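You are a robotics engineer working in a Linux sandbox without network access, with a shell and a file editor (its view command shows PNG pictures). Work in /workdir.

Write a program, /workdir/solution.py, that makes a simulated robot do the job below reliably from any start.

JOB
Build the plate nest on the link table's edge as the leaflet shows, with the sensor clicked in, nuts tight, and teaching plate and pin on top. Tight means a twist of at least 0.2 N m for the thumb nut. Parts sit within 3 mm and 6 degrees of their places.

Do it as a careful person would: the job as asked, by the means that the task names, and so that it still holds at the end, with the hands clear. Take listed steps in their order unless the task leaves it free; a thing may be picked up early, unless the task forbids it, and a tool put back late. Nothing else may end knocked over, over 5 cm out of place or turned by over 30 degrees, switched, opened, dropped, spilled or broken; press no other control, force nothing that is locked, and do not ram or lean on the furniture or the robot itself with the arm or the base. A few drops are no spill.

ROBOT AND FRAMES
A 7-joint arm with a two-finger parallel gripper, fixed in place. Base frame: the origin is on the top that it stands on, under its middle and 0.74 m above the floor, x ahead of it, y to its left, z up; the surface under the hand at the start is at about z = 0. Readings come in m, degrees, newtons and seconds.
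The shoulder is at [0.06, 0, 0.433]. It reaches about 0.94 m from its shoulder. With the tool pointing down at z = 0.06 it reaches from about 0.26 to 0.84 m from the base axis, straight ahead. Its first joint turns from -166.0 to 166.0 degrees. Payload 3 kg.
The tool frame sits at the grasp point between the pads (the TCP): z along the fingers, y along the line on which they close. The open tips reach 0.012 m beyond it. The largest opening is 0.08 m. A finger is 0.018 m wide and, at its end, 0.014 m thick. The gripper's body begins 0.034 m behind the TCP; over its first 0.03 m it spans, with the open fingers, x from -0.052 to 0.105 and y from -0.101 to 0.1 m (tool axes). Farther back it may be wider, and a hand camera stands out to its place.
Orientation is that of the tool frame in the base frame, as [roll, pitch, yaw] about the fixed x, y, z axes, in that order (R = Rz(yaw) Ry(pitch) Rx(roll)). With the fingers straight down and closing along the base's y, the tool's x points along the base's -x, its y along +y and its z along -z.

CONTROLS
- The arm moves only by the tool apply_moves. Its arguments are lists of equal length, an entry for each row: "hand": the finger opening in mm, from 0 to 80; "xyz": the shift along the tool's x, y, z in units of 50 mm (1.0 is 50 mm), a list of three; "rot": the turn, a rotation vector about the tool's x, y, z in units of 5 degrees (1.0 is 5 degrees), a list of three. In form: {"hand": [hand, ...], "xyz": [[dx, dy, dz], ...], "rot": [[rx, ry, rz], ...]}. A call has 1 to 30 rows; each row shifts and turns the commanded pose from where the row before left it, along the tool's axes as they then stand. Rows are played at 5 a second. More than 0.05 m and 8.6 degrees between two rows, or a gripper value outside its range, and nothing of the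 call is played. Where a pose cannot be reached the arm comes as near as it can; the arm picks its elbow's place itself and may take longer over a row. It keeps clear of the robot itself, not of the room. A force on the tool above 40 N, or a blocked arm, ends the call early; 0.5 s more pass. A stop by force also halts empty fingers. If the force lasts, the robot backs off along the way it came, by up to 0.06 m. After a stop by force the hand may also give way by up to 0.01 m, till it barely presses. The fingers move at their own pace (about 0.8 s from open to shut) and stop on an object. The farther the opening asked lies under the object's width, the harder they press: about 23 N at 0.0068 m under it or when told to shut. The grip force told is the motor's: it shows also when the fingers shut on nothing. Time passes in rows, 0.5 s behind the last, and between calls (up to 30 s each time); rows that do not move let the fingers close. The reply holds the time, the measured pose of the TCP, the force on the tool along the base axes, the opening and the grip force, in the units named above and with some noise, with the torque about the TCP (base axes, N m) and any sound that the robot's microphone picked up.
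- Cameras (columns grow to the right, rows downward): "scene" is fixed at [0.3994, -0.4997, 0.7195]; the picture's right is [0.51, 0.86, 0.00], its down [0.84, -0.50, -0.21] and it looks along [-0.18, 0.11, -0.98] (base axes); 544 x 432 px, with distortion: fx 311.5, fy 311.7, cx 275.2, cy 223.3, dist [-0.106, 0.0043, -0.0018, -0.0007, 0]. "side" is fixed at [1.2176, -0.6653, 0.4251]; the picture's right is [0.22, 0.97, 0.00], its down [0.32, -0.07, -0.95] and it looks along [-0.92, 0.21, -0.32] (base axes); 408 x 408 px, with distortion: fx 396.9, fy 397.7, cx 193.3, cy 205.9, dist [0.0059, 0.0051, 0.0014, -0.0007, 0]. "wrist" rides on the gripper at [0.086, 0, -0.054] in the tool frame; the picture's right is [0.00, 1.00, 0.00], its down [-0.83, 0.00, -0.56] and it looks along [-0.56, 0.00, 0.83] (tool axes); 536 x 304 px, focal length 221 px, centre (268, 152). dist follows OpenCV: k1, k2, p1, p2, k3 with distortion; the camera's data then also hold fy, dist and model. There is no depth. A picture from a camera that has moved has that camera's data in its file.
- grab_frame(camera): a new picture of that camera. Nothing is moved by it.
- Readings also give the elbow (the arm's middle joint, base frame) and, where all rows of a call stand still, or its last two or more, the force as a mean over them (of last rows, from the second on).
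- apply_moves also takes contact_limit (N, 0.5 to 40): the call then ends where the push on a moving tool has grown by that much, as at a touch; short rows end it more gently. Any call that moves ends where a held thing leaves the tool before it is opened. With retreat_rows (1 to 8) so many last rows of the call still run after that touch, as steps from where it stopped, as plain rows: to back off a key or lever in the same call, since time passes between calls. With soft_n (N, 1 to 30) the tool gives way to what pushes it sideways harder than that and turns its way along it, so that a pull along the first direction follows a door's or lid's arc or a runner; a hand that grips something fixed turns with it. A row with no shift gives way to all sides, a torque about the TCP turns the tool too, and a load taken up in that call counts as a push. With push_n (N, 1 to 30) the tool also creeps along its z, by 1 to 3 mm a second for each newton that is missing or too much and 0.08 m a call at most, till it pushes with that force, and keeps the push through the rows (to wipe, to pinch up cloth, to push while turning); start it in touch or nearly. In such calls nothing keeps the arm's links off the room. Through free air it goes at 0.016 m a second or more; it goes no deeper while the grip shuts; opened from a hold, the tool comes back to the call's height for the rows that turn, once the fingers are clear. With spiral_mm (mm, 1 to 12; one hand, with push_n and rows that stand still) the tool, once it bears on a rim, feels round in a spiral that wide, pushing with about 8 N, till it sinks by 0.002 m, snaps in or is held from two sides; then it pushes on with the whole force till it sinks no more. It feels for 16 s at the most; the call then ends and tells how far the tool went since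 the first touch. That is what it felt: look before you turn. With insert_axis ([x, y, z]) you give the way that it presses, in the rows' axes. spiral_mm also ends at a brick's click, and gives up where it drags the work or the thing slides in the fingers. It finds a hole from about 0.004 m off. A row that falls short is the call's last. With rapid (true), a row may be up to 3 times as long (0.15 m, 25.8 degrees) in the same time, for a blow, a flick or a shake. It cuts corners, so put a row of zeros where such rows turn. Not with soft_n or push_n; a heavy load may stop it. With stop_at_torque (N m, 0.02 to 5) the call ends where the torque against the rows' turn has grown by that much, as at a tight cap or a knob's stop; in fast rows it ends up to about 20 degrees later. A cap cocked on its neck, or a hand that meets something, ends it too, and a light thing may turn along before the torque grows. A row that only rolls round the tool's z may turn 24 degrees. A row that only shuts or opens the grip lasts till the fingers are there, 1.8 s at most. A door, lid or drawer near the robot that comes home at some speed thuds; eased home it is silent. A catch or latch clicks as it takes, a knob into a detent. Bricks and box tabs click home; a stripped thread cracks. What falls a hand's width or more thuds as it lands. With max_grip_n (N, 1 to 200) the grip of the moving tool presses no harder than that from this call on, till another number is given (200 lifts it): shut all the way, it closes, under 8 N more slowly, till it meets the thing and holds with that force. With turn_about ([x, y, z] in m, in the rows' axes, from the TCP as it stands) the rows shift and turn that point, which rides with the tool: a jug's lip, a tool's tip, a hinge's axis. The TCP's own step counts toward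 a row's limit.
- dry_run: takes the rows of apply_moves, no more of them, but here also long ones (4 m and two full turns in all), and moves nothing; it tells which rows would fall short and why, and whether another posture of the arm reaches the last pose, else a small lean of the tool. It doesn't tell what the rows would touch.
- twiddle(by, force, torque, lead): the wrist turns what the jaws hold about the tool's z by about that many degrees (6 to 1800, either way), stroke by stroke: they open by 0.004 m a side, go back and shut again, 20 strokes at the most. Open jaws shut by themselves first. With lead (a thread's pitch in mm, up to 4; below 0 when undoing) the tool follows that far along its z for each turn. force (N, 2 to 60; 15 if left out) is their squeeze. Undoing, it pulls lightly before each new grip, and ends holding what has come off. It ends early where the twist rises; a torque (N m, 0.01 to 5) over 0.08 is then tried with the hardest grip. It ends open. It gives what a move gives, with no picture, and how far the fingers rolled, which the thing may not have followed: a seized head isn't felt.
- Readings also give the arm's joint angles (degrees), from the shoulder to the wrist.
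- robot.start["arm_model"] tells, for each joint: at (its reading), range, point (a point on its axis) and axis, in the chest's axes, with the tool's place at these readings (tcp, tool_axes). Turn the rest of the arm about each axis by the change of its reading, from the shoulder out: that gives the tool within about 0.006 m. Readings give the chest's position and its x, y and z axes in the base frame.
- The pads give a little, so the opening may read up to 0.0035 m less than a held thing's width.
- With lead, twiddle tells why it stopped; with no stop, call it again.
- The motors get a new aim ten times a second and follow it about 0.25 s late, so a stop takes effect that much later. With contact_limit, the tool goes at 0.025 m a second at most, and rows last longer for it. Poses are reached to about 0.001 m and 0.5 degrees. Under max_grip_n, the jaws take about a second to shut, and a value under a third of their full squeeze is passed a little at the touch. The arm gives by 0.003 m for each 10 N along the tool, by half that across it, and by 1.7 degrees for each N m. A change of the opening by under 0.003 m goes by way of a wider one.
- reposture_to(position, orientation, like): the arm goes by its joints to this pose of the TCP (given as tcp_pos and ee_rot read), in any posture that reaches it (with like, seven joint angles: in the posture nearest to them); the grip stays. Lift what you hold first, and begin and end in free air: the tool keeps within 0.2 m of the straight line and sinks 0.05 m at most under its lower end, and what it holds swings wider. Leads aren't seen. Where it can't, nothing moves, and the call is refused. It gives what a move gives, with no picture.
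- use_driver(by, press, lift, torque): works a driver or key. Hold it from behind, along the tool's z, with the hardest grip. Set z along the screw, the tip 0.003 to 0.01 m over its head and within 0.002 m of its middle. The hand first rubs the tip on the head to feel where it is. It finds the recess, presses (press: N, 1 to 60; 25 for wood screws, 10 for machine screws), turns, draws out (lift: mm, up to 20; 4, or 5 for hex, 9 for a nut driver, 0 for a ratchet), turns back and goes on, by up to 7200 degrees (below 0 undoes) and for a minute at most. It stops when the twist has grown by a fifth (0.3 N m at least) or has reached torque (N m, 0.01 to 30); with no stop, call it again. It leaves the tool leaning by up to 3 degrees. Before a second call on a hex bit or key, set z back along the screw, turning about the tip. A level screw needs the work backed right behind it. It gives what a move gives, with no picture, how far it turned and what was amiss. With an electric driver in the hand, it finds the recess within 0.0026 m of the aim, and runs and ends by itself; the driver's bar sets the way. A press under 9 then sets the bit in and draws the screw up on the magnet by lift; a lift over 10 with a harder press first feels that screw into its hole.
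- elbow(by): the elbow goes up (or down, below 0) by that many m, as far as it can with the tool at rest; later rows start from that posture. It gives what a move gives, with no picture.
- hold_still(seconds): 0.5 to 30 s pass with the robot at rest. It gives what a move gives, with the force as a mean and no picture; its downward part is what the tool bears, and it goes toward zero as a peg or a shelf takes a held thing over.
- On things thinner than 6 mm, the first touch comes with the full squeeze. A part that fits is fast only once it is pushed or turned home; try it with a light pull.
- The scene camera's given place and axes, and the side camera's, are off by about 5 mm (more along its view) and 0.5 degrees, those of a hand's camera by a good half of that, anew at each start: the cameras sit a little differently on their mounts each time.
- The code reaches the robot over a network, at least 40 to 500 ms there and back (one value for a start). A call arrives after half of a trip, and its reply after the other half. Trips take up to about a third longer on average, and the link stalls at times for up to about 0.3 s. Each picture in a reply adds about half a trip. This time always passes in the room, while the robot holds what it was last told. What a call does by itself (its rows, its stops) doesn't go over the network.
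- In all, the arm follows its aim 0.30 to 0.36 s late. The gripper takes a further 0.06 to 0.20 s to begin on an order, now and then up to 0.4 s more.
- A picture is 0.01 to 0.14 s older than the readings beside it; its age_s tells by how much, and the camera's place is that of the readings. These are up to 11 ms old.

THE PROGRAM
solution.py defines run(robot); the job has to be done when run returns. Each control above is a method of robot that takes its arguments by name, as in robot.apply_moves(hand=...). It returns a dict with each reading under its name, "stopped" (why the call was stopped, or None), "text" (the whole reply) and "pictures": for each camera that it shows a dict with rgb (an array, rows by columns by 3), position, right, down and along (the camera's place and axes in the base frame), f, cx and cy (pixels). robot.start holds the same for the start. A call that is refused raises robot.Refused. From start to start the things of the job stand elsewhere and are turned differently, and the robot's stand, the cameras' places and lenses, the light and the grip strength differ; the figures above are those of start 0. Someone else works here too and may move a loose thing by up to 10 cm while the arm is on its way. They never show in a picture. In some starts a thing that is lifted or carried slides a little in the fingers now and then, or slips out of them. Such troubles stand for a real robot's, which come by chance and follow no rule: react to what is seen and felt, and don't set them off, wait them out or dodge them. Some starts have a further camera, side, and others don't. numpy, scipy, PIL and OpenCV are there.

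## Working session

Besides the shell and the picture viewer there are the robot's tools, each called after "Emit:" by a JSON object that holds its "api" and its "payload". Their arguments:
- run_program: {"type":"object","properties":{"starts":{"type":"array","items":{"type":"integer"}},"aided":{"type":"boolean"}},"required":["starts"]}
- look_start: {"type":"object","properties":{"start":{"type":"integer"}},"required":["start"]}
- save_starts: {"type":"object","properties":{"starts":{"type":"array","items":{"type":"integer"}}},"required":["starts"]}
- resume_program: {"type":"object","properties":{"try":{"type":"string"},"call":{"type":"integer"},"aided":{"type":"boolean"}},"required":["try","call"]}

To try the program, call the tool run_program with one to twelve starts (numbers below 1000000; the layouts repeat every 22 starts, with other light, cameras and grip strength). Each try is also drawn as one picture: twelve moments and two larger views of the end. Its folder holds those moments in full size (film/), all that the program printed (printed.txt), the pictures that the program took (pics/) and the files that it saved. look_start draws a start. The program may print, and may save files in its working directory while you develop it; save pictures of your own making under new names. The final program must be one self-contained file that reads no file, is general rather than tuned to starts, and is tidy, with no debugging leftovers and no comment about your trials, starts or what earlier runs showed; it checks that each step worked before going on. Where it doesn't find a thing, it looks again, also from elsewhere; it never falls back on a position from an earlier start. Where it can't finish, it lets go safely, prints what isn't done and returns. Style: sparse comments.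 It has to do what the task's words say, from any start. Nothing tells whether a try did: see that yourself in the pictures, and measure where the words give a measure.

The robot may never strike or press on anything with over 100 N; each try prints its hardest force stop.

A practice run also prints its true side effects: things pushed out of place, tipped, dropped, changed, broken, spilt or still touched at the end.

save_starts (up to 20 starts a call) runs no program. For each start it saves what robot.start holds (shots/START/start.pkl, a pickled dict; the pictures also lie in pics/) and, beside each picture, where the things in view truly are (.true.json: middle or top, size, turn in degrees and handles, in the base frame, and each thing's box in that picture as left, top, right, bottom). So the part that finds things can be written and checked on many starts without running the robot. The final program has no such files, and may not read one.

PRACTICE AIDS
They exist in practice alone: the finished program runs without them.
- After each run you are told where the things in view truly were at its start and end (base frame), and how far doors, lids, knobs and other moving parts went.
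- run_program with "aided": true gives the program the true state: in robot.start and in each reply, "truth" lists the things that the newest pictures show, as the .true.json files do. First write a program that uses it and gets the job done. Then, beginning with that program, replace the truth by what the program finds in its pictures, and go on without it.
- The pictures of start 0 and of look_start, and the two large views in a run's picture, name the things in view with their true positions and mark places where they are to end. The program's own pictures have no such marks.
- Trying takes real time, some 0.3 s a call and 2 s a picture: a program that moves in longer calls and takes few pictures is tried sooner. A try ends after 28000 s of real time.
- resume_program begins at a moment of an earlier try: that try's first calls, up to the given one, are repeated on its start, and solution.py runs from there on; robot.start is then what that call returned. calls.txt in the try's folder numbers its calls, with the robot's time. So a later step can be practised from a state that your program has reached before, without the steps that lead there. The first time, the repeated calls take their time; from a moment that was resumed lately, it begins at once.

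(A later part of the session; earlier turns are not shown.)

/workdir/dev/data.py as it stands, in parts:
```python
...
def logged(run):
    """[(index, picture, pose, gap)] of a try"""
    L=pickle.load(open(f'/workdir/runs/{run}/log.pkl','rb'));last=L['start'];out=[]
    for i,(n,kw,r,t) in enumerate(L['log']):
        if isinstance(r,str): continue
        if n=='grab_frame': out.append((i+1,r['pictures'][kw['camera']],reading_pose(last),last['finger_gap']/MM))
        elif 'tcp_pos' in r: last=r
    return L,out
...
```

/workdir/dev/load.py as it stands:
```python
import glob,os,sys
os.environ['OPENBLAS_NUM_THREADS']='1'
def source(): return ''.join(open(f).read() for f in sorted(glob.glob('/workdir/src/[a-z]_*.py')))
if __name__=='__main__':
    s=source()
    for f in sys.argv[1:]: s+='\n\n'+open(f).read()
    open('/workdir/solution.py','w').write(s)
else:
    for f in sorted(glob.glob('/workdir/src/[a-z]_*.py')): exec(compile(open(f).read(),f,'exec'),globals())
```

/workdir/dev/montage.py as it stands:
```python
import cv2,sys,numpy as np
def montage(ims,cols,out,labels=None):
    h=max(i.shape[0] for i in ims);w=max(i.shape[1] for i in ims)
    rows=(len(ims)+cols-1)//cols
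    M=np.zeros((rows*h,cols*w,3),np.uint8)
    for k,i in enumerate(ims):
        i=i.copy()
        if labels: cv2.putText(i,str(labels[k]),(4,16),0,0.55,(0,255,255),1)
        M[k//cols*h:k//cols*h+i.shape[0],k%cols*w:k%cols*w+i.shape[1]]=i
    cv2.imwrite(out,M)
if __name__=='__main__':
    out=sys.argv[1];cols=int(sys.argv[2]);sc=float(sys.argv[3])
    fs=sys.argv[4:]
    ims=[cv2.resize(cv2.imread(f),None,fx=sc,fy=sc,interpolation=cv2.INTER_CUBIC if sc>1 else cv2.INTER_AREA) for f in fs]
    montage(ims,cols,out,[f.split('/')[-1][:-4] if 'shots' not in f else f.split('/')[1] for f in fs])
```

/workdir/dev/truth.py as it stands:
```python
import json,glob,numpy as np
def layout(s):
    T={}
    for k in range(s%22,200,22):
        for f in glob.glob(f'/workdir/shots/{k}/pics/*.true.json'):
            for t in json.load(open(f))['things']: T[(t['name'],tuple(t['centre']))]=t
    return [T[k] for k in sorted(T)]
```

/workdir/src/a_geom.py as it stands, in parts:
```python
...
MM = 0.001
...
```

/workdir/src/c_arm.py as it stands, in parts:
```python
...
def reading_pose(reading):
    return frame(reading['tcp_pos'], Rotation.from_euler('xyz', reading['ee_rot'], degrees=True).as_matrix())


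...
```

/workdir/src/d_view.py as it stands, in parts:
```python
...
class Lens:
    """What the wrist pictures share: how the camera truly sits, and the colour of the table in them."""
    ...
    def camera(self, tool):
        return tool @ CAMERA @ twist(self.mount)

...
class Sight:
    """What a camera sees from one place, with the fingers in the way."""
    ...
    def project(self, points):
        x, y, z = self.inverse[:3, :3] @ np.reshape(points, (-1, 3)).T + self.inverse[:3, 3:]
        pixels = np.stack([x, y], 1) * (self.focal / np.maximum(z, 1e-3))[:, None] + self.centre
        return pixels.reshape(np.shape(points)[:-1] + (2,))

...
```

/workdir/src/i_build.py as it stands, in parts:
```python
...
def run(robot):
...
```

Emit:
{"api": "run_program", "payload": {"starts": [19,0,9,3]}}

```text
start 19: the program ran to its end; ended at 1447 s after 419 calls; force stops 0; side effects: none; picture: runs/017_start19/film.png
truly, at the start (base frame, m): height spacer middle [0.502, -0.606, 0.009], turned 55.0 degrees; nest deck middle [0.253, -0.627, 0.005], turned 27.0 degrees; corner guide middle [0.339, -0.212, 0.022], turned 170.0 degrees; corner guide middle [0.226, -0.21, 0.022], turned -107.0 degrees; corner guide middle [0.421, -0.591, 0.022], turned 156.0 degrees; corner guide middle [0.46, -0.339, 0.022], turned -75.0 degrees; teaching plate middle [0.266, -0.105, 0.015], turned 88.0 degrees; teaching pin middle [0.475, -0.27, 0.025], turned 19.0 degrees; plate sensor middle [0.328, -0.263, 0.018], turned 93.0 degrees; thumb nut middle [0.465, -0.494, 0.009], turned -45.0 degrees; thumb nut middle [0.53, -0.186, 0.009], turned 178.0 degrees; leaflet middle [0.013, -0.457, 0.133], turned 94.0 degrees
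truly, at the end (base frame, m): height spacer middle [0.35, -0.4, 0.061], turned -90.0 degrees; nest deck middle [0.35, -0.4, 0.075], turned -90.0 degrees; corner guide middle [0.39, -0.339, 0.089], turned 1.0 degrees; corner guide middle [0.31, -0.462, 0.09], turned -180.0 degrees; corner guide middle [0.391, -0.462, 0.09], turned -90.0 degrees; corner guide middle [0.309, -0.339, 0.089], turned 90.0 degrees; teaching plate middle [0.351, -0.4, 0.116], turned 90.0 degrees; teaching pin middle [0.526, -0.386, 0.008], turned 131.0 degrees; plate sensor middle [0.35, -0.4, 0.063], turned -101.0 degrees; thumb nut middle [0.35, -0.37, 0.088], turned -104.0 degrees; thumb nut middle [0.35, -0.43, 0.088], turned 147.0 degrees; leaflet middle [0.013, -0.457, 0.133], turned 94.0 degrees
Trying again: the sensor is not right down in its place.
Trying again: the pin is not where it was.
Trying again: the pin sits awry in the fingers.
Trying again: the pin is not where it was.
Trying again: the pin cannot be reached.
Trying again: the pin cannot be reached.
Trying again: the pin cannot be reached.
Trying again: the pin cannot be reached.
Trying again: the pin cannot be reached.
Trying again: the pin cannot be reached.
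Trying again: the pin cannot be reached.
Trying again: the pin cannot be reached.
Trying again: the pin cannot be reached.
Trying again: the pin cannot be reached.
Stopping: the pin could not be fitted.
Not done: pin
cpu 782 real 2579 calls 419

start 0: the program ran to its end; ended at 941 s after 402 calls; force stops 5, the hardest at 40 N; side effects: none; picture: runs/017_start0/film.png
truly, at the start (base frame, m): height spacer middle [0.059, -0.31, 0.009], turned -179.0 degrees; nest deck middle [0.035, -0.192, 0.005], turned -176.0 degrees; corner guide middle [0.68, -0.52, 0.022], turned -105.0 degrees; corner guide middle [0.622, -0.535, 0.022], turned -26.0 degrees; corner guide middle [0.426, -0.524, 0.022], turned -104.0 degrees; corner guide middle [0.471, -0.556, 0.022], turned -5.0 degrees; teaching plate middle [0.542, -0.298, 0.015], turned -16.0 degrees; teaching pin middle [0.398, -0.444, 0.025], turned -105.0 degrees; plate sensor middle [0.727, -0.307, 0.018], turned 177.0 degrees; thumb nut middle [0.203, -0.487, 0.009], turned 57.0 degrees; thumb nut middle [0.366, -0.393, 0.009], turned -44.0 degrees
truly, at the end (base frame, m): height spacer middle [0.3, -0.35, 0.061], turned -180.0 degrees; nest deck middle [0.3, -0.35, 0.075], turned 180.0 degrees; corner guide middle [0.238, -0.391, 0.089], turned 180.0 degrees; corner guide middle [0.238, -0.309, 0.089], turned 90.0 degrees; corner guide middle [0.361, -0.309, 0.089], turned 0.0 degrees; corner guide middle [0.361, -0.391, 0.089], turned -90.0 degrees; teaching plate middle [0.299, -0.351, 0.116], turned 0.0 degrees; teaching pin middle [0.299, -0.351, 0.136], turned -98.0 degrees; plate sensor middle [0.3, -0.35, 0.063], turned -137.0 degrees; thumb nut middle [0.33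, -0.35, 0.088], turned 95.0 degrees; thumb nut middle [0.27, -0.35, 0.088], turned -101.0 degrees; leaflet middle [0.368, -0.11, 0.133], turned -2.0 degrees; parts holder middle [0.6, -0.43, 0.01], turned 0.0 degrees
Trying again: the arm was stopped on its way.
Trying again: the second black guide is not where it was.
Trying again: the arm was stopped on its way.
The plate nest is built.
cpu 115 real 1619 calls 402

start 9: the program ran to its end; ended at 520 s after 190 calls; force stops 0; side effects: none; picture: runs/017_start9/film.png
truly, at the start (base frame, m): height spacer middle [0.823, -0.323, 0.009], turned -107.0 degrees; nest deck middle [0.727, -0.137, 0.005], turned 141.0 degrees; corner guide middle [0.741, -0.012, 0.022], turned -76.0 degrees; corner guide middle [0.597, 0.108, 0.022], turned 129.0 degrees; corner guide middle [0.692, 0.053, 0.022], turned 90.0 degrees; corner guide middle [0.639, 0.071, 0.022], turned 54.0 degrees; teaching plate middle [0.354, -0.073, 0.015], turned -9.0 degrees; teaching pin middle [0.653, -0.011, 0.025], turned 98.0 degrees; plate sensor middle [0.31, 0.059, 0.018], turned 79.0 degrees; thumb nut middle [0.549, 0.21, 0.009], turned -58.0 degrees; thumb nut middle [0.445, 0.313, 0.009], turned -130.0 degrees; parts holder middle [0.445, 0.163, 0.01], turned 135.0 degrees
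truly, at the end (base frame, m): height spacer middle [0.601, -0.106, 0.061], turned 135.0 degrees; nest deck middle [0.727, -0.137, 0.005], turned 141.0 degrees; corner guide middle [0.741, -0.012, 0.022], turned -76.0 degrees; corner guide middle [0.597, 0.108, 0.022], turned 129.0 degrees; corner guide middle [0.692, 0.053, 0.022], turned 90.0 degrees; corner guide middle [0.639, 0.071, 0.022], turned 54.0 degrees; teaching plate middle [0.354, -0.073, 0.015], turned -9.0 degrees; teaching pin middle [0.653, -0.011, 0.025], turned 98.0 degrees; plate sensor middle [0.601, -0.106, 0.063], turned 50.0 degrees; thumb nut middle [0.549, 0.21, 0.009], turned -58.0 degrees; thumb nut middle [0.445, 0.313, 0.009], turned -130.0 degrees; leaflet middle [0.471, -0.417, 0.133], turned 128.0 degrees
Trying again: the deck is not where it was.
Trying again: the deck is not where it was.
Trying again: the deck is not where it was.
Trying again: the deck is not where it was.
Trying again: the deck is not where it was.
Trying again: the deck is not where it was.
Trying again: the deck is not where it was.
Trying again: the deck is not where it was.
Trying again: the deck is not where it was.
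Trying again: the deck is not where it was.
Trying again: the deck is not where it was.
Trying again: the deck is not where it was.
Trying again: the deck is not where it was.
Trying again: the deck is not where it was.
Stopping: the deck could not be fitted.
Not done: deck, first nut, second nut, red guide, first black guide, second black guide, third black guide, plate, pin
cpu 184 real 764 calls 190

start 3: the program ran to its end; ended at 1207 s after 394 calls; force stops 1, the hardest at 40 N; side effects: none; picture: runs/017_start3/film.png
truly, at the start (base frame, m): height spacer middle [0.401, 0.275, 0.009], turned -47.0 degrees; nest deck middle [0.289, 0.089, 0.005], turned -157.0 degrees; corner guide middle [0.374, 0.463, 0.022], turned -50.0 degrees; corner guide middle [0.444, 0.505, 0.022], turned -13.0 degrees; corner guide middle [0.263, 0.758, 0.022], turned -93.0 degrees; corner guide middle [0.502, 0.722, 0.022], turned 167.0 degrees; teaching plate middle [0.171, 0.63, 0.015], turned 30.0 degrees; teaching pin middle [0.483, 0.651, 0.025], turned 73.0 degrees; plate sensor middle [0.318, 0.594, 0.018], turned 77.0 degrees; thumb nut middle [0.428, 0.588, 0.009], turned 100.0 degrees; thumb nut middle [0.436, 0.378, 0.009], turned 10.0 degrees
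truly, at the end (base frame, m): height spacer middle [0.3, 0.45, 0.061], turned -90.0 degrees; nest deck middle [0.299, 0.45, 0.075], turned -90.0 degrees; corner guide middle [0.259, 0.512, 0.089], turned 90.0 degrees; corner guide middle [0.259, 0.389, 0.089], turned 180.0 degrees; corner guide middle [0.34, 0.512, 0.089], turned 0.0 degrees; corner guide middle [0.34, 0.389, 0.089], turned -90.0 degrees; teaching plate middle [0.299, 0.45, 0.116], turned 90.0 degrees; teaching pin middle [0.299, 0.449, 0.136], turned 78.0 degrees; plate sensor middle [0.3, 0.45, 0.063], turned 112.0 degrees; thumb nut middle [0.3, 0.42, 0.088], turned 105.0 degrees; thumb nut middle [0.3, 0.48, 0.088], turned 60.0 degrees; leaflet middle [-0.038, 0.485, 0.133], turned 94.0 degrees
Trying again: the spacer is not where it was.
Trying again: the arm was stopped on its way.
Trying again: the pin is not right down in its place.
Trying again: the pin cannot be reached.
Trying again: the pin cannot be reached.
Trying again: the pin cannot be reached.
Trying again: the pin cannot be reached.
Trying again: the pin cannot be reached.
Trying again: the pin cannot be reached.
Trying again: the pin cannot be reached.
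Trying again: the pin cannot be reached.
Trying again: the pin cannot be reached.
Trying again: the pin cannot be reached.
Trying again: the pin cannot be reached.
Trying again: the pin cannot be reached.
Trying again: the pin cannot be reached.
Stopping: the pin could not be fitted.
Not done: pin
cpu 543 real 2153 calls 394
```

```bash
cd /workdir && cut -c1-220 runs/017_start0/notes.txt | grep -v "turn 2[0-9][0-9] " | tail -n +22
```

```text
[22] at first nut e0.39 c0.96 px227 at [ 3.661e+02 -3.923e+02 -3.000e-01] up1.00 [-0.1  0.1 -0.3]
[23] gap 25.9 23.2
[26] STOP reposture_to the held thing left the tool; the commanded pose is now the measured one
[26] TROUBLE the arm was stopped on its way
[26] PLAN sensor 0.4 (0, 0, 0)
[29] hover sensor e0.46 c0.92 px204 at [ 728.1 -307.2    0. ] up1.00 [ 0.1 -0.2  0. ]
[31] at sensor e0.46 c0.95 px552 at [ 7.281e+02 -3.075e+02 -4.000e-01] up1.00 [-0.  -0.3 -0.4]
[32] gap 15.5 23.5
[38] grip  e0.36 c0.98 px340 at [ 298.7 -349.3   71.5] up1.00 [-0.1, -0.0, 0.0, -0.1, -0.4, 0.0] loose e0.37 [-4.0, 0.3, 3.0, 0.1, 2.4, 0.0]
[38] base link table e0.64 c0.73 px1279 at [ 300.3 -349.6   -0.6] up1.00 [ 0.1  0.3 -0.5]
[40] STOP apply_moves stopped in row 4: it sank and bears again, or is held from two sides; the commanded pose is now the measured one
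[40] press [ 0.6 -0.2  0.4] ['snap']
[43] seat sensor e0.40 c0.91 px171 at [ 300.1 -349.8   43.3] up1.00 [-0.1  0.2 -1.6] 0.4
[43] PLAN spacer 0.6 (180, 0, 0)
[46] hover spacer e0.77 c0.98 px601 at [  58.4 -309.5   -0. ] up1.00 [-0.2  0.6 -0. ]
[48] at spacer e0.75 c0.96 px1403 at [  58.7 -309.7   -0.5] up1.00 [ 0.4 -0.2 -0.5]
[49] gap 43.9 23.2
[53] grip SLID e0.07 c0.84 px805 at [ 300.8 -350.1  112. ] up1.00 [-0.2, -0.1, -0.0, 0.1, -0.1, 0.3] loose e0.74 [-0.2, -0.0, 4.1, 0.1, -0.0, 0.0]
[53] base link table e0.68 c0.76 px816 at [ 300.6 -349.7   -0.6] up1.00 [ 0.4  0.2 -0.6]
[55] grip  e0.73 c0.89 px866 at [ 300.2 -350.   103.1] up1.00 [0.0, 0.0, -0.0, -0.1, 0.0, 0.0] loose e0.73 [0.0, 0.0, -0.0, -0.1, 0.0, 0.0]
[55] base link table e0.69 c0.74 px816 at [ 300.2 -349.8   -0.7] up1.00 [-0.   0.2 -0.6]
[57] STOP apply_moves stopped in row 4: it sank and bears again, or is held from two sides; the commanded pose is now the measured one
[57] press [-0.5  0.3 -0.2] []
[60] seat spacer e0.55 c0.95 px479 at [ 300.  -349.3   50.9] up1.00 [-0.2  0.7 -0.9] 0.5
[60] PLAN deck inf None
[60] OUT deck inf None [-0.05   -0.1875  0.    ]
[64] hover deck e0.71 c0.78 px1120 at [  34.4 -192.2   -0. ] up1.00 [ 0.6  0.3 -0. ]
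[67] STOP apply_moves stopped in row 7: the force on the tool changed by as much as was asked; the commanded pose now lies on the row's line, as far along as the 
[68] STOP apply_moves stopped in row 7: the force on the tool passed its limit at 40 N (the readings are from after the stop); the commanded pose is now the measu
[68] slid [ 0.3 -0.1  0.7] [-1.6 -3.9  0. ] [ -50. -188.    0.]
[71] hover deck e0.72 c0.79 px1137 at [  34.4 -192.6   -0. ] up1.00 [ 1.5  3.5 -0. ]
[71] PLAN deck inf None
[71] OUT deck inf None [-0.05   -0.1875  0.    ]
[74] hover deck e0.69 c0.78 px1124 at [  34.3 -192.9   -0. ] up1.00 [-0.1 -0.3 -0. ]
[77] STOP apply_moves stopped in row 6: the force on the tool changed by as much as was asked; the commanded pose now lies on the row's line, as far along as the 
[78] STOP apply_moves stopped in row 8: the force on the tool passed its limit at 40 N (the readings are from after the stop); the commanded pose is now the measu
[78] slid [-0.8 -0.1  0.7] [-0.8 -5.4 -0.2] [ -50. -188.    0.]
[81] hover deck e0.71 c0.79 px1137 at [  33.6 -194.2   -0. ] up1.00 [ 0.  4. -0.]
[81] PLAN deck inf None
[81] OUT deck inf None [-0.05   -0.1875  0.    ]
[84] hover deck e0.72 c0.72 px1329 at [  33.7 -194.    -0. ] up1.00 [ 0.1  0.2 -0. ]
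[87] STOP apply_moves stopped in row 6: the force on the tool changed by as much as was asked; the commanded pose now lies on the row's line, as far along as the 
[88] STOP apply_moves stopped in row 7: the force on the tool passed its limit at 40 N (the readings are from after the stop); the commanded pose is now the measu
[88] slid [0.5 0.  0.6] [-0.3 -2.5 -0.1] [ -50. -188.    0.]
[91] hover deck e0.74 c0.74 px1276 at [  33.3 -195.    -0. ] up1.00 [-0.1  1.5 -0. ]
[91] PLAN deck inf None
[91] OUT deck inf None [-0.05   -0.1875  0.    ]
[94] hover deck e0.72 c0.73 px1325 at [  33.3 -195.1   -0. ] up1.00 [ 0.1 -0.  -0. ]
[97] STOP apply_moves stopped in row 6: the force on the tool changed by as much as was asked; the commanded pose now lies on the row's line, as far along as the 
[98] STOP apply_moves stopped in row 7: the force on the tool passed its limit at 40 N (the readings are from after the stop); the commanded pose is now the measu
[98] slid [0.2 0.1 0.6] [-0.6 -3.7  0.4] [ -50. -188.    0.]
[101] hover deck e0.76 c0.73 px1279 at [  31.4 -195.3   -0. ] up1.00 [-1.4  3.5 -0. ]
[101] PLAN deck inf None
[101] OUT deck inf None [-0.05   -0.1875  0.    ]
[104] hover deck e0.73 c0.73 px1338 at [  31.1 -195.5   -0. ] up1.00 [-0.3 -0.2 -0. ]
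[107] STOP apply_moves stopped in row 6: the force on the tool changed by as much as was asked; the commanded pose now lies on the row's line, as far along as the 
[108] STOP apply_moves stopped in row 24: the force on the tool passed its limit at 40 N (the readings are from after the stop); the commanded pose is now the meas
[108] slid [0.2 0.1 0.6] [-17.4 -68.7   0.1] [ -50. -188.    0.]
[111] hover deck e0.14 c0.62 px1251 at [  17.7 -258.5   -0. ] up1.00 [ 4.   5.7 -0. ]
[111] PLAN deck 1.2 (180, -5, 0)
[114] hover deck e0.19 c0.78 px1585 at [  17.5 -250.9   -0. ] up1.00 [-0.3  7.6 -0. ]
[114] PLAN deck 2.1 (180, -5, 0)
[116] hover deck e0.74 c0.81 px1602 at [  16.4 -245.5   -0. ] up1.00 [-1.   5.5 -0. ]
[116] PLAN deck 3.4 (180, -5, 0)
[118] hover deck e0.75 c0.83 px1609 at [  16.3 -245.2   -0. ] up1.00 [-0.2  0.3 -0. ]
[120] at deck e0.77 c0.85 px4062 at [  16.4 -245.2   -0.5] up1.00 [ 0.1 -0.1 -0.5]
[121] gap 49.8 22.8
[126] grip  e0.78 c0.56 px2365 at [ 300.5 -349.   111.5] up1.00 [-0.2, -0.0, -0.0, -0.1, -0.1, 0.1] loose e0.78 [-0.2, -0.0, -0.0, -0.1, -0.1, 0.1]
[126] base link table e0.74 c0.70 px255 at [ 300.3 -349.5   -0.7] up1.00 [ 0.   0.4 -0.7]
[128] STOP apply_moves stopped in row 4: it sank and bears again, or is held from two sides; the commanded pose is now the measured one
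[128] press [-0.5 -0.4  0.2] []
[131] seat deck e0.86 c0.79 px1632 at [ 299.9 -350.    69.4] up1.00 [-0.3 -0.1 -0.4] 0.1
[131] first nut e0.45 c0.96 px164 at [ 321.1 -487.9    0. ] up1.00
[135] first nut e0.47 c0.46 px300 at [ 321.1 -488.1   -0. ] up1.00
[135] PLAN first nut 0.5 (0, 0, 0)
[138] hover first nut e0.49 c0.97 px216 at [ 321.1 -488.7   -0. ] up1.00 [ 0.1 -0.5 -0. ]
[140] at first nut e0.35 c0.99 px562 at [ 3.212e+02 -4.883e+02 -1.000e-01] up1.00 [ 0.   0.4 -0.1]
[141] gap 26.3 23.2
[145] grip  e0.46 c0.94 px343 at [ 270.8 -349.7  111.6] up1.00 [-0.9, -0.1, 0.1, 0.3, 0.8, -0.0] loose e0.48 [-1.2, -0.1, 0.3, 0.2, 0.9, -0.0]
[145] base link table e0.73 c0.94 px709 at [ 300.6 -349.5   -0.7] up1.00 [ 0.4  0.4 -0.6]
[147] STOP apply_moves stopped in row 4: it sank and bears again, or is held from two sides; the commanded pose is now the measured one
[147] press [ 1.3 -0.2  0.6] []
[150] seat first nut e0.51 c0.97 px222 at [ 270.2 -350.    85.8] up1.00 [ 0.  -0.  -0.1] 1.3
[186] turn 18 left 0.8 0.0 [-0.3 -0.  -2.3] [-0.7, 0.2, 3.6] 
[191] turn 140 left 0.5 0.03 [-0.6  0.1 -3.7] [-3.1, 1.8, 0.4] 
[192] turn 130 left 0.1 0.05 [-0.1  0.1 -3.7] [-0.5, -0.1, -1.3] 
[197] STOP apply_moves stopped in row 3: the torque grew by the amount asked; the commanded pose is now the measured one
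[197] turn 5 left 0.1 -0.1 [-0.  -0.3 -2.7] [0.0, -1.5, 0.5] 
[198] turn 4 left 0.1 0.07 [-0.  -0.3 -2.7] [-2.2, -1.4, 2.0] 
[199] turn 4 left 0.1 0.11 [-0.1 -0.3 -2.6] [-1.3, -0.8, 1.0] 
[200] STOP apply_moves stopped in row 2: the torque grew by the amount asked; the commanded pose is now the measured one
[200] turn 0 left 0.1 -0.2 [-0.1 -0.3 -2.7] [2.4, 0.2, 0.0] 
[201] turn 4 left 0.1 0.16 [-0.1 -0.3 -2.7] [-0.1, -0.2, 1.2] 
[202] turn 4 left 0.0 0.2 [-0.1 -0.3 -2.7] [0.1, 1.9, 2.1] 
[203] STOP apply_moves stopped in row 2: the torque grew by the amount asked; the commanded pose is now the measured one
[203] turn 1 left 0.0 -0.28 [-0.1 -0.6 -2.5] [1.5, 1.0, -0.8] 
[204] turn 4 left 0.0 0.28 [-0.1 -0.6 -2.5] [-1.5, 0.2, 0.2] 
[205] turn 4 left 0.0 0.31 [-0.2 -0.6 -2.6] [-2.0, -0.6, 1.0] 
[208] seat first nut e0.42 c0.97 px228 at [ 270.1 -350.    79.8] up1.00 [-0.2  0.   0. ] 0.4
[208] PLAN second nut 0.4 (0, 0, 0)
[212] hover second nut e0.51 c0.97 px210 at [ 203.1 -486.9   -0. ] up1.00 [ 0.2  0.3 -0. ]
[214] at second nut e0.36 c0.99 px542 at [ 2.030e+02 -4.868e+02  1.000e-01] up1.00 [-0.   0.1  0.1]
[215] gap 26.0 22.6
[219] grip  e0.49 c0.94 px342 at [ 331.6 -349.9  111.4] up1.00 [-1.1, -0.1, 0.2, 0.1, 0.9, 0.0] loose e0.56 [-2.4, -0.1, 1.1, -0.0, 0.7, 0.0]
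[219] base link table e0.63 c0.91 px384 at [ 3.001e+02 -3.500e+02 -1.000e-01] up1.00 [-0.1 -0.1 -0.1]
[221] STOP apply_moves stopped in row 4: it sank and bears again, or is held from two sides; the commanded pose is now the measured one
[221] press [0.6 0.  0.3] []
[224] seat second nut e0.53 c0.97 px222 at [ 330.2 -350.    85.3] up1.00 [ 0.  -0.  -0.6] 0.9
[260] turn 18 left 0.8 0.05 [-0.   0.5 -2.3] [-0.3, -0.5, 2.9] 
[265] turn 140 left 0.5 0.01 [-0.   0.1 -3. ] [1.0, -1.0, -0.2] 
[266] turn 130 left 0.1 0.03 [-0.4 -0.1 -3. ] [-2.6, -3.7, 0.6] 
[271] STOP apply_moves stopped in row 3: the torque grew by the amount asked; the commanded pose is now the measured one
[271] turn 10 left 0.1 -0.13 [-0.1 -0.  -2.1] [-1.2, -1.1, 0.6] 
[272] turn 4 left 0.1 0.06 [-0.1 -0.1 -2.1] [0.4, 0.3, -0.3] 
[273] turn 4 left 0.1 0.13 [-0.1 -0.  -2.1] [-0.3, -1.1, 1.4] 
[274] STOP apply_moves stopped in row 5: the torque grew by the amount asked; the commanded pose is now the measured one
[274] turn 17 left 0.0 -0.21 [-0.2  0.1 -2.2] [-1.2, -1.0, 1.1] 
[275] turn 4 left -0.0 0.27 [-0.2  0.2 -2.2] [0.0, -1.1, 0.7] 
[276] turn 4 left -0.0 0.26 [-0.2  0.2 -2.2] [1.0, -1.1, 0.0] 
[277] STOP apply_moves stopped in row 2: the torque grew by the amount asked; the commanded pose is now the measured one
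[277] turn 0 left -0.0 -0.28 [-0.2  0.1 -2.2] [-0.3, -0.4, -0.4] 
[278] turn 4 left -0.0 0.29 [-0.2  0.2 -2.2] [-1.4, -3.1, -0.6] 
[279] turn 4 left -0.0 0.37 [-0.2  0.3 -2.2] [-0.2, -0.1, 0.3] 
[282] seat second nut e0.43 c0.97 px228 at [ 330.1 -349.9   79.8] up1.00 [-0.1  0.1  0. ] 0.2
[282] PLAN red guide 1.0 (180, 0, 0)
[286] hover red guide e0.59 c0.97 px410 at [ 622.1 -534.6   -0. ] up1.00 [ 0.  -0.4 -0. ]
[288] at red guide e0.59 c0.98 px999 at [ 6.222e+02 -5.347e+02 -1.000e-01] up1.00 [ 0.1 -0.1 -0.1]
[289] gap 21.7 23.3
[295] grip  e0.60 c0.98 px589 at [ 238.1 -310.    99.4] up1.00 [0.5, -0.1, -0.0, -0.1, 0.7, 0.1] loose e0.61 [0.4, -0.1, 0.0, -0.0, 1.0, 0.2]
[295] base deck e0.75 c0.64 px1455 at [ 299.7 -349.8   69.4] up1.00 [-0.5  0.2 -0.4]
[297] press [-0.2 -1.   0.5] []
[300] seat red guide e0.61 c0.97 px425 at [ 238.1 -309.3   67.9] up1.00 [-0.7  0.4  0.1] 1.3
[300] PLAN first black guide 0.6 (270, 0, 0)
[303] hover first black guide e0.58 c0.95 px408 at [ 425.7 -523.9    0. ] up1.00 [ 0.1 -0.4 -0. ]
[305] at first black guide e0.57 c0.98 px965 at [ 4.258e+02 -5.239e+02 -1.000e-01] up1.00 [ 0.  -0.  -0.1]
[306] gap 21.8 23.0
[310] grip  e0.37 c0.98 px557 at [ 361.5 -310.4   99.6] up1.00 [0.4, -0.0, -0.0, -0.3, 1.2, -0.2] loose e0.39 [0.5, 0.0, 0.1, -0.4, 1.8, -0.2]
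[310] base deck e0.72 c0.79 px1333 at [ 299.6 -349.9   69.5] up1.00 [-0.7  0.1 -0.2]
[312] STOP apply_moves stopped in row 4: it sank and bears again, or is held from two sides; the commanded pose is now the measured one
[312] press [-0.3  0.2  0.3] []
[315] seat first black guide e0.49 c0.97 px411 at [ 360.8 -309.2   68.2] up1.00 [-0.8  0.6  0.4] 0.4
[315] PLAN second black guide 0.6 (180, 0, 0)
[318] hover second black guide e0.02 c0.01 px404 at [ 474.8 -550.4    0. ] up1.00 [3.9 6.2 0. ]
[318] TROUBLE the second black guide is not where it was
[318] second black guide e0.48 c0.93 px301 at [ 553.7 -571.9   10.9] up0.00
[321] second black guide e0.53 c0.94 px501 at [ 553.3 -571.6   10.9] up-0.00
[321] PLAN second black guide 6.9 (0, 30, 0)
[325] hover second black guide e0.49 c0.96 px293 at [ 553.5 -571.5   10.9] up-0.00 [ 0.2  0.1 -0. ]
[327] at second black guide e0.38 c0.99 px797 at [ 553.9 -571.5   10.1] up-0.00 [ 0.3  0.  -0.8]
[328] gap 21.6 23.0
[333] grip  e0.54 c0.98 px501 at [ 362.2 -388.8   99.1] up1.00 [0.0, -0.0, 0.6, 0.3, -0.6, 0.1] loose e0.54 [0.2, 0.0, 0.6, 0.2, -0.7, -0.1]
[333] base deck e0.63 c0.01 px754 at [ 299.7 -349.2   70. ] up1.00 [-0.5  0.8  0.2]
[335] STOP apply_moves stopped in row 4: it sank and bears again, or is held from two sides; the commanded pose is now the measured one
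[335] press [-0.4  0.5  0.5] []
[338] seat second black guide e0.59 c0.86 px258 at [ 360.9 -389.4   68.2] up1.00 [-0.7  0.8  0.4] 1.2
[338] PLAN third black guide 3.0 (270, -20, 0)
[342] hover third black guide e0.71 c0.94 px408 at [ 680.2 -520.3   -0. ] up1.00 [-0.1 -0.1 -0. ]
[344] at third black guide e0.71 c0.97 px1055 at [ 6.801e+02 -5.203e+02  2.000e-01] up1.00 [-0.1  0.   0.2]
[345] gap 21.9 23.3
[351] grip  e0.54 c0.98 px645 at [ 238.4 -390.    99.8] up1.00 [0.2, 0.0, -0.1, 0.1, 0.5, -0.1] loose e0.55 [0.5, 0.0, -0.3, 0.0, 0.9, -0.1]
[351] base deck e0.78 c0.09 px917 at [ 299.3 -350.2   69.1] up1.00 [-0.9 -0.3 -0.7]
[353] STOP apply_moves stopped in row 4: it sank and bears again, or is held from two sides; the commanded pose is now the measured one
[353] press [0.3 0.6 1.1] []
[356] seat third black guide e0.62 c0.96 px391 at [ 238.4 -390.4   67.9] up1.00 [-0.5 -0.2  0.1] 0.4
[356] PLAN plate 0.4 (330, 0, 0)
[360] hover plate e0.73 c0.97 px1158 at [ 542.6 -298.9   -0. ] up1.00 [ 0.  -0.2 -0. ]
[362] at plate e0.66 c0.99 px2789 at [ 5.425e+02 -2.990e+02 -1.000e-01] up1.00 [-0.1 -0.1 -0.1]
[363] gap 27.6 23.0
[365] STOP apply_moves stopped in row 1: the held thing left the tool; the commanded pose is now the measured one
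[365] TROUBLE the arm was stopped on its way
[368] plate e0.73 c0.93 px315 at [ 542.1 -298.5   -0. ] up1.00
[370] plate e0.74 c0.97 px983 at [ 542.5 -298.4   -0. ] up1.00
[370] PLAN plate 0.4 (330, 0, 0)
[373] hover plate e0.70 c0.97 px1159 at [ 542.6 -298.    -0. ] up1.00 [ 0.1  0.4 -0. ]
[375] at plate e0.61 c0.99 px2749 at [ 5.427e+02 -2.982e+02 -3.000e-01] up1.00 [ 0.  -0.2 -0.3]
[376] gap 27.7 23.0
[380] grip  e0.61 c0.98 px1620 at [ 299.5 -349.9  131.5] up1.00 [0.6, 0.3, -0.4, 0.1, 0.0, 0.2] loose e0.64 [0.9, 0.2, -0.5, -0.0, 0.0, 0.2]
[380] base deck e0.66 c0.64 px274 at [ 299.3 -349.9   69.5] up1.00 [-0.9  0.1 -0.3]
[382] STOP apply_moves stopped in row 4: it sank and bears again, or is held from two sides; the commanded pose is now the measured one
[382] press [-0.5  2.2  1.6] []
[385] seat plate e0.62 c0.97 px1133 at [ 299.4 -349.5  100.6] up1.00 [-0.8  0.5 -0.4] 0.7
[385] PLAN pin 0.9 (0, 0, 0)
[389] hover pin e0.38 c0.51 px233 at [ 397.7 -444.1    0. ] up1.00 [-0.2 -0.3 -0. ]
[391] at pin e0.45 c0.61 px616 at [ 3.980e+02 -4.441e+02  1.000e-01] up1.00 [ 0.3 -0.1  0.1]
[392] gap 15.6 23.3
[396] grip  e0.34 c0.57 px385 at [ 300.7 -350.   150.5] up1.00 [0.1, 0.0, 0.1, -0.1, -0.6, 0.0] loose e0.33 [-1.4, -0.0, 0.7, -0.1, -0.5, 0.0]
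[396] base plate e0.61 c0.97 px993 at [ 300.1 -349.9  100.3] up1.00 [-0.1  0.1 -0.7]
[398] press [-0.4 -0.6 -0.2] []
[401] seat pin e0.44 c0.61 px171 at [ 300.2 -350.6  110.7] up1.00 [-0.  -0.5 -2. ] 0.4
```

```bash
cd /workdir && cat > dev/calls.py <<'E'
from data import *
import sys
np.set_printoptions(suppress=True,linewidth=200)
L=pickle.load(open(f'/workdir/runs/{sys.argv[1]}/log.pkl','rb'))['log']
for a in sys.argv[2:]:
  lo,hi=(a.split('-')*2)[:2]
  for i in range(int(lo),int(hi)+1):
    n,kw,r,t=L[i-1]
    if n=='grab_frame' or isinstance(r,str): print(i,n,r if isinstance(r,str) else '');continue
    T=reading_pose(r)
    print(i,n[:6],len(kw.get('hand',[])),{k:v for k,v in kw.items() if k not in('hand','xyz','rot','position','orientation','like','insert_axis')},f"t{r['time']:.1f}",(T[:3,3]/MM).round(1),'z',T[:3,2].round(2),'F',r['ft_force'],'T',r['wrist_torque'],'gap',round(r['finger_gap']/MM,1),r.get('heard',''),(r['stopped'] or '')[:60])
E
python3 dev/calls.py 017_start0 23-27 66-69 77-78 107-108 363-366; echo; grep -n "deck" runs/017_start9/notes.txt | cut -c1-200 | head -14; echo; grep -A40 "PLAN pin" runs/017_start3/notes.txt | cut -c1-220 | head -16; echo;  grep -A40 "PLAN pin" runs/017_start19/notes.txt | cut -c1-220 | head -40; grep -B6 -A8 "TROUBLE the sensor" runs/017_start19/notes.txt | cut -c1-200
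```

```text
23 apply_ 2 {} t76.4 [ 366.  -396.7   15.9] z [ 0.    0.34 -0.94] F [-1.1, 0.2, -0.5] T [0.01, 0.02, 0.01] gap 25.9  
24 apply_ 5 {} t78.4 [ 366.1 -396.6   68.6] z [ 0.    0.34 -0.94] F [1.0, -0.3, -0.2] T [-0.03, -0.02, 0.0] gap 25.9  
25 apply_ 2 {} t79.9 [ 366.4 -397.5  119.9] z [ 0.    0.34 -0.94] F [-0.6, -0.4, -1.1] T [0.0, -0.01, -0.03] gap 25.9  
26 repost 0 {} t83.0 [ 304.3 -539.2  120.3] z [-0.34 -0.06 -0.94] F [-0.1, 0.2, -0.5] T [-0.02, 0.02, 0.02] gap 0.0 thud the held thing left the tool; the commanded pose is now the 
27 apply_ 1 {} t87.5 [ 304.2 -539.2  120.2] z [-0.34 -0.06 -0.94] F [0.6, 0.3, 0.4] T [0.01, 0.01, -0.01] gap 30.1  
66 apply_ 3 {'contact_limit': 5} t170.2 [ -21.1 -219.    29.3] z [ 0.1   0.18 -0.98] F [-0.8, 0.1, -0.1] T [-0.01, -0.02, 0.0] gap 0.0  
67 apply_ 7 {'contact_limit': 3} t172.5 [ -19.9 -219.    24. ] z [ 0.1   0.18 -0.98] F [1.2, -1.2, 1.1] T [-0.01, 0.0, -0.01] gap 0.0  stopped in row 7: the force on the tool changed by as much a
68 apply_ 29 {'push_n': 8} t174.7 [ -21.5 -222.9   24. ] z [ 0.1   0.18 -0.98] F [0.0, 0.1, 0.0] T [0.04, -0.01, 0.0] gap 2.3  stopped in row 7: the force on the tool passed its limit at 
69 apply_ 3 {} t176.4 [ -29.2 -233.8   99.1] z [ 0.1   0.18 -0.98] F [0.8, -0.5, -0.1] T [0.02, -0.03, 0.03] gap 0.1  
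77 apply_ 7 {'contact_limit': 3} t192.7 [ -21.1 -219.7   24. ] z [ 0.1   0.18 -0.98] F [-0.2, 0.6, 0.1] T [-0.01, -0.01, 0.01] gap 0.1  stopped in row 6: the force on the tool changed by as much a
78 apply_ 29 {'push_n': 8} t195.0 [ -21.9 -225.1   23.8] z [ 0.1   0.18 -0.98] F [-0.7, -0.3, 0.9] T [0.01, -0.05, 0.01] gap 0.1  stopped in row 8: the force on the tool passed its limit at 
107 apply_ 7 {'contact_limit': 3} t256.4 [ -25.4 -221.3   23.9] z [ 0.04  0.21 -0.98] F [0.3, -0.3, 0.6] T [-0.02, 0.02, 0.02] gap 0.0  stopped in row 6: the force on the tool changed by as much a
108 apply_ 29 {'push_n': 8} t261.8 [ -42.8 -290.    24. ] z [ 0.04  0.2  -0.98] F [-3.7, 3.3, 15.1] T [-0.01, 0.28, 0.01] gap 4.6  stopped in row 24: the force on the tool passed its limit at
363 apply_ 2 {} t846.4 [ 543.8 -298.3   22.6] z [ 0.  0. -1.] F [-0.3, -0.2, 0.4] T [-0.1, -0.03, 0.02] gap 27.6  
364 apply_ 5 {} t848.4 [ 542.2 -299.5   76.2] z [-0.  0. -1.] F [-0.7, 0.5, -0.6] T [-0.01, 0.0, 0.01] gap 0.1  
365 apply_ 2 {} t849.5 [ 542.4 -299.6   76.3] z [-0.  0. -1.] F [0.1, -0.8, -0.5] T [0.01, 0.01, 0.01] gap 0.1  stopped in row 1: the held thing left the tool; the commande
366 apply_ 1 {} t851.8 [ 542.4 -299.6   76.3] z [-0.  0. -1.] F [-0.8, -0.2, 0.3] T [0.0, -0.02, -0.03] gap 79.7  

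10:[18] deck e0.74 c0.87 px2276 at [ 726.7 -136.1   -0. ] up1.00
47:[61] PLAN deck 4.9 (0, 10, -20)
48:[65] hover deck e0.77 c0.14 px1086 at [ 726.7 -137.    -0. ] up1.00 [-0.  -0.9 -0. ]
49:[65] TROUBLE the deck is not where it was
50:[65] deck None
51:[68] deck None
52:[70] deck e0.63 c0.42 px2094 at [ 726.7 -137.    -0. ] up1.00
53:[72] deck e0.66 c0.44 px2973 at [ 726.7 -137.    -0. ] up1.00
54:[72] PLAN deck 4.8 (0, 10, -20)
55:[75] hover deck e0.77 c0.13 px1109 at [ 726.6 -136.8   -0. ] up1.00 [-0.1  0.2 -0. ]
56:[75] TROUBLE the deck is not where it was
57:[75] deck None
58:[78] deck None
59:[80] deck e0.64 c0.40 px2068 at [ 726.8 -136.6   -0. ] up1.00

[339] PLAN pin 0.8 (0, 0, 0)
[342] hover pin e0.26 c0.44 px228 at [482.7 651.3   0. ] up1.00 [-0.4  0.7 -0. ]
[344] at pin e0.40 c0.55 px617 at [ 4.828e+02  6.515e+02 -3.000e-01] up1.00 [ 0.1  0.2 -0.3]
[345] gap 15.1 44.0
[348] grip  e0.34 c0.58 px294 at [299.7 450.1 150.8] up1.00 [0.0, 0.1, 0.0, 0.2, -0.5, 0.0] loose e0.38 [-3.5, 0.2, 1.9, 0.1, 4.8, -0.0]
[348] base plate e0.43 c0.97 px957 at [299.6 450.8 101.1] up1.00 [-0.1  0.7  0.1]
[350] STOP apply_moves stopped in row 4: it sank and bears again, or is held from two sides; the commanded pose is now the measured one
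[350] press [-1.8 -1.  -0.7] []
[353] seat pin e0.15 c0.65 px167 at [299.4 450.  109.4] up1.00 [-0.3 -0.1 -3.3] 0.6
[353] TROUBLE the pin is not right down in its place
[353] PLAN pin inf None
[353] OUT pin inf None None
[353] TROUBLE the pin cannot be reached
[353] pin e0.39 c0.59 px47 at [359.7 587.6   8. ] up-0.00
[356] pin e0.22 c0.74 px213 at [334.7 529.4   8. ] up-0.00
[358] pin e0.18 c0.77 px374 at [329.  529.8   8. ] up0.00

[307] PLAN pin 0.5 (0, 0, 0)
[310] hover pin e0.10 c0.47 px228 at [ 469.  -268.4   -0. ] up1.00 [-5.8  2.1 -0. ]
[310] TROUBLE the pin is not where it was
[310] pin e0.14 c0.69 px97 at [ 374.3 -356.7    8. ] up0.00
[313] pin e0.47 c0.34 px29 at [ 309.7 -472.6   52.9] up-0.00
[315] pin e0.28 c0.85 px147 at [ 387.1 -453.2   -0. ] up1.00
[317] pin e0.25 c0.86 px76 at [ 275.5 -460.6   52.9] up0.00
[321] pin e0.28 c0.66 px481 at [ 475.9 -270.2    0. ] up1.00
[324] pin e0.36 c0.73 px538 at [ 475.7 -270.2    0. ] up1.00
[324] PLAN pin 0.5 (0, 0, 0)
[327] hover pin e0.20 c0.40 px226 at [ 475.8 -270.3    0. ] up1.00 [ 0.1 -0.1 -0. ]
[329] at pin e0.35 c0.58 px607 at [ 4.762e+02 -2.701e+02 -1.000e-01] up1.00 [ 0.4  0.2 -0.1]
[330] gap 15.2 32.8
[334] grip SLID e0.18 c0.56 px280 at [ 349.8 -399.2  151. ] up1.00 [0.1, 0.0, 0.1, -0.0, -0.6, 0.0] loose e0.26 [0.6, 0.0, -1.6, -0.3, -9.2, -0.0]
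[334] base plate e0.62 c0.97 px1068 at [ 350.5 -400.   101.3] up1.00 [ 0.7 -0.2  0.3]
[334] TROUBLE the pin sits awry in the fingers
[335] grip  e0.28 c0.64 px303 at [ 353.  -399.1  153. ] up0.99 [0.0, -0.0, -0.0, -0.1, 0.1, -0.0] loose e0.29 [-0.5, 0.0, 0.4, 0.1, 2.6, 0.0]
[338] grip  e0.13 c0.58 px303 at [ 499.9 -399.6   31.1] up1.00 [-0.0, 0.0, -0.1, 0.0, 0.1, 0.0] loose e0.10 [-8.7, -0.1, 1.6, 0.2, -13.3, 0.1]
[340] STOP apply_moves stopped in row 7: the force on the tool changed by as much as was asked; the commanded pose now lies on the row's line, as far along as the 
[340] down [ 0.4 -0.5  1.6]
[342] PLAN pin 1.1 (0, 0, 0)
[345] hover pin e0.02 c0.14 px228 at [ 508.  -398.6    0. ] up1.00 [8.  1.1 0. ]
[345] TROUBLE the pin is not where it was
[345] pin e0.18 c0.79 px61 at [ 311.7 -267.5    8. ] up0.00
[349] pin e0.45 c0.72 px55 at [ 253.  -274.9    8. ] up-0.00
[353] pin e0.14 c0.82 px260 at [ 513.2 -408.6    8. ] up-0.00
[357] pin e0.14 c0.82 px98 at [ 397.  -388.6    8. ] up0.00
[361] pin None
[363] pin e0.14 c0.92 px212 at [ 251.9 -339.    52.9] up-0.00
[365] pin None
[367] pin e0.19 c0.75 px110 at [439.   -6.8  26.6] up-0.00
[369] pin None
[372] pin None
[375] pin None
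[378] pin None
[380] pin None
[382] pin e0.23 c0.80 px175 at [  94.7 -599.9    0. ] up1.00
[384] pin e0.24 c0.83 px188 at [  94.5 -600.    -0. ] up1.00
[386] pin e0.26 c0.89 px223 at [  94.4 -600.1    0. ] up1.00
[386] PLAN pin inf None
[25] gap 14.9 33.4
[30] grip  e0.30 c0.91 px288 at [ 349.5 -400.1   71.9] up1.00 [-0.1, 0.2, -0.0, 0.1, -0.1, 0.0] loose e0.32 [-2.3, -0.1, 1.7, -0.3, -1.4, -0.0]
[30] base link table e0.62 c0.83 px1254 at [ 3.503e+02 -4.001e+02 -2.000e-01] up1.00 [ 0.4 -0.3 -0.2]
[32] STOP apply_moves stopped in row 4: it sank and bears again, or is held from two sides; the commanded pose is now the measured one
[32] press [ 0.1 -0.1  0.7] ['snap']
[35] seat sensor e0.35 c0.89 px160 at [ 349.9 -399.8   41.9] up1.00 [ 0.1 -0.  -3. ] 0.3
[35] TROUBLE the sensor is not right down in its place
[35] PLAN sensor 0.7 (0, 0, 0)
[38] hover sensor e0.35 c0.91 px157 at [ 349.9 -400.1   41.9] up1.00 [-0.1 -0.3 -0. ]
[40] at sensor e0.31 c0.97 px425 at [ 350.2 -400.1   42. ] up1.00 [0.3 0.  0.1]
[41] gap 15.5 33.0
[45] grip SLID e0.15 c0.96 px339 at [ 349.2 -399.4   71.6] up1.00 [0.1, -0.1, 0.0, 0.0, -0.1, -0.0] loose e0.32 [-3.8, -0.1, -0.0, 0.2, 0.6, 0.0]
[45] base link table e0.62 c0.85 px1458 at [ 3.501e+02 -3.999e+02 -1.000e-01] up1.00 [ 0.2 -0.2 -0.1]
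[47] grip  e0.30 c0.98 px333 at [ 349.2 -399.1   64.4] up1.00 [0.1, 0.0, -0.0, -0.0, 0.2, 0.0] loose e0.31 [0.7, 0.0, -0.3, -0.1, 0.4, 0.0]
[47] base link table e0.63 c0.89 px1529 at [ 3.502e+02 -3.999e+02 -2.000e-01] up1.00 [ 0.3 -0.1 -0.2]
```

```bash
cd /workdir && cat > dev/crop.py <<'E'
from data import *
from montage import montage
import sys
# run:call:x,y,z(mm)[:half]
ims=[];lab=[];C={}
for a in sys.argv[2:]:
    f=a.split(':');run=f[0]
    if run not in C: C[run]=logged(run)[1]
    i,p,t,g=[x for x in C[run] if x[0]==int(f[1])][0]
    S=Sight(p,Lens().camera(t),t,g);h=int(f[3]) if len(f)>3 else 50
    c=S.project(np.array([[float(v) for v in f[2].split(',')]])*MM)[0]
    lo=np.clip((c-h).astype(int),0,S.size-2*h);im=p['rgb'][lo[1]:lo[1]+2*h,lo[0]:lo[0]+2*h,::-1]
    ims.append(cv2.resize(im,(320,320),interpolation=cv2.INTER_CUBIC));lab.append(run.split('_')[1]+':'+f[1])
montage(ims,int(sys.argv[1]),'view/m.png',lab)
E
python3 dev/crop.py 5 017_start3:342:483,651,25 017_start3:344:483,651,25:80 017_start3:348:300,450,160:70 017_start3:353:300,450,135 017_start0:389:398,-444,25 017_start0:391:398,-444,25:80 017_start0:396:300,-350,160:70 017_start0:401:300,-350,135 017_start19:310:475,-270,25 017_start19:327:475,-270,25 017_start19:329:475,-270,25:80 017_start19:334:350,-400,160:70 017_start19:338:500,-400,50:70 017_start19:345:515,-392,10:70 017_start19:353:520,-390,10:70; grep "pin" runs/017_start19/notes.txt | head -8 | cut -c1-150
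```

```text
[19] pin e0.38 c0.70 px831 at [ 475.6 -270.9   -0. ] up1.00
[307] PLAN pin 0.5 (0, 0, 0)
[310] hover pin e0.10 c0.47 px228 at [ 469.  -268.4   -0. ] up1.00 [-5.8  2.1 -0. ]
[310] TROUBLE the pin is not where it was
[310] pin e0.14 c0.69 px97 at [ 374.3 -356.7    8. ] up0.00
[313] pin e0.47 c0.34 px29 at [ 309.7 -472.6   52.9] up-0.00
[315] pin e0.28 c0.85 px147 at [ 387.1 -453.2   -0. ] up1.00
[317] pin e0.25 c0.86 px76 at [ 275.5 -460.6   52.9] up0.00
```

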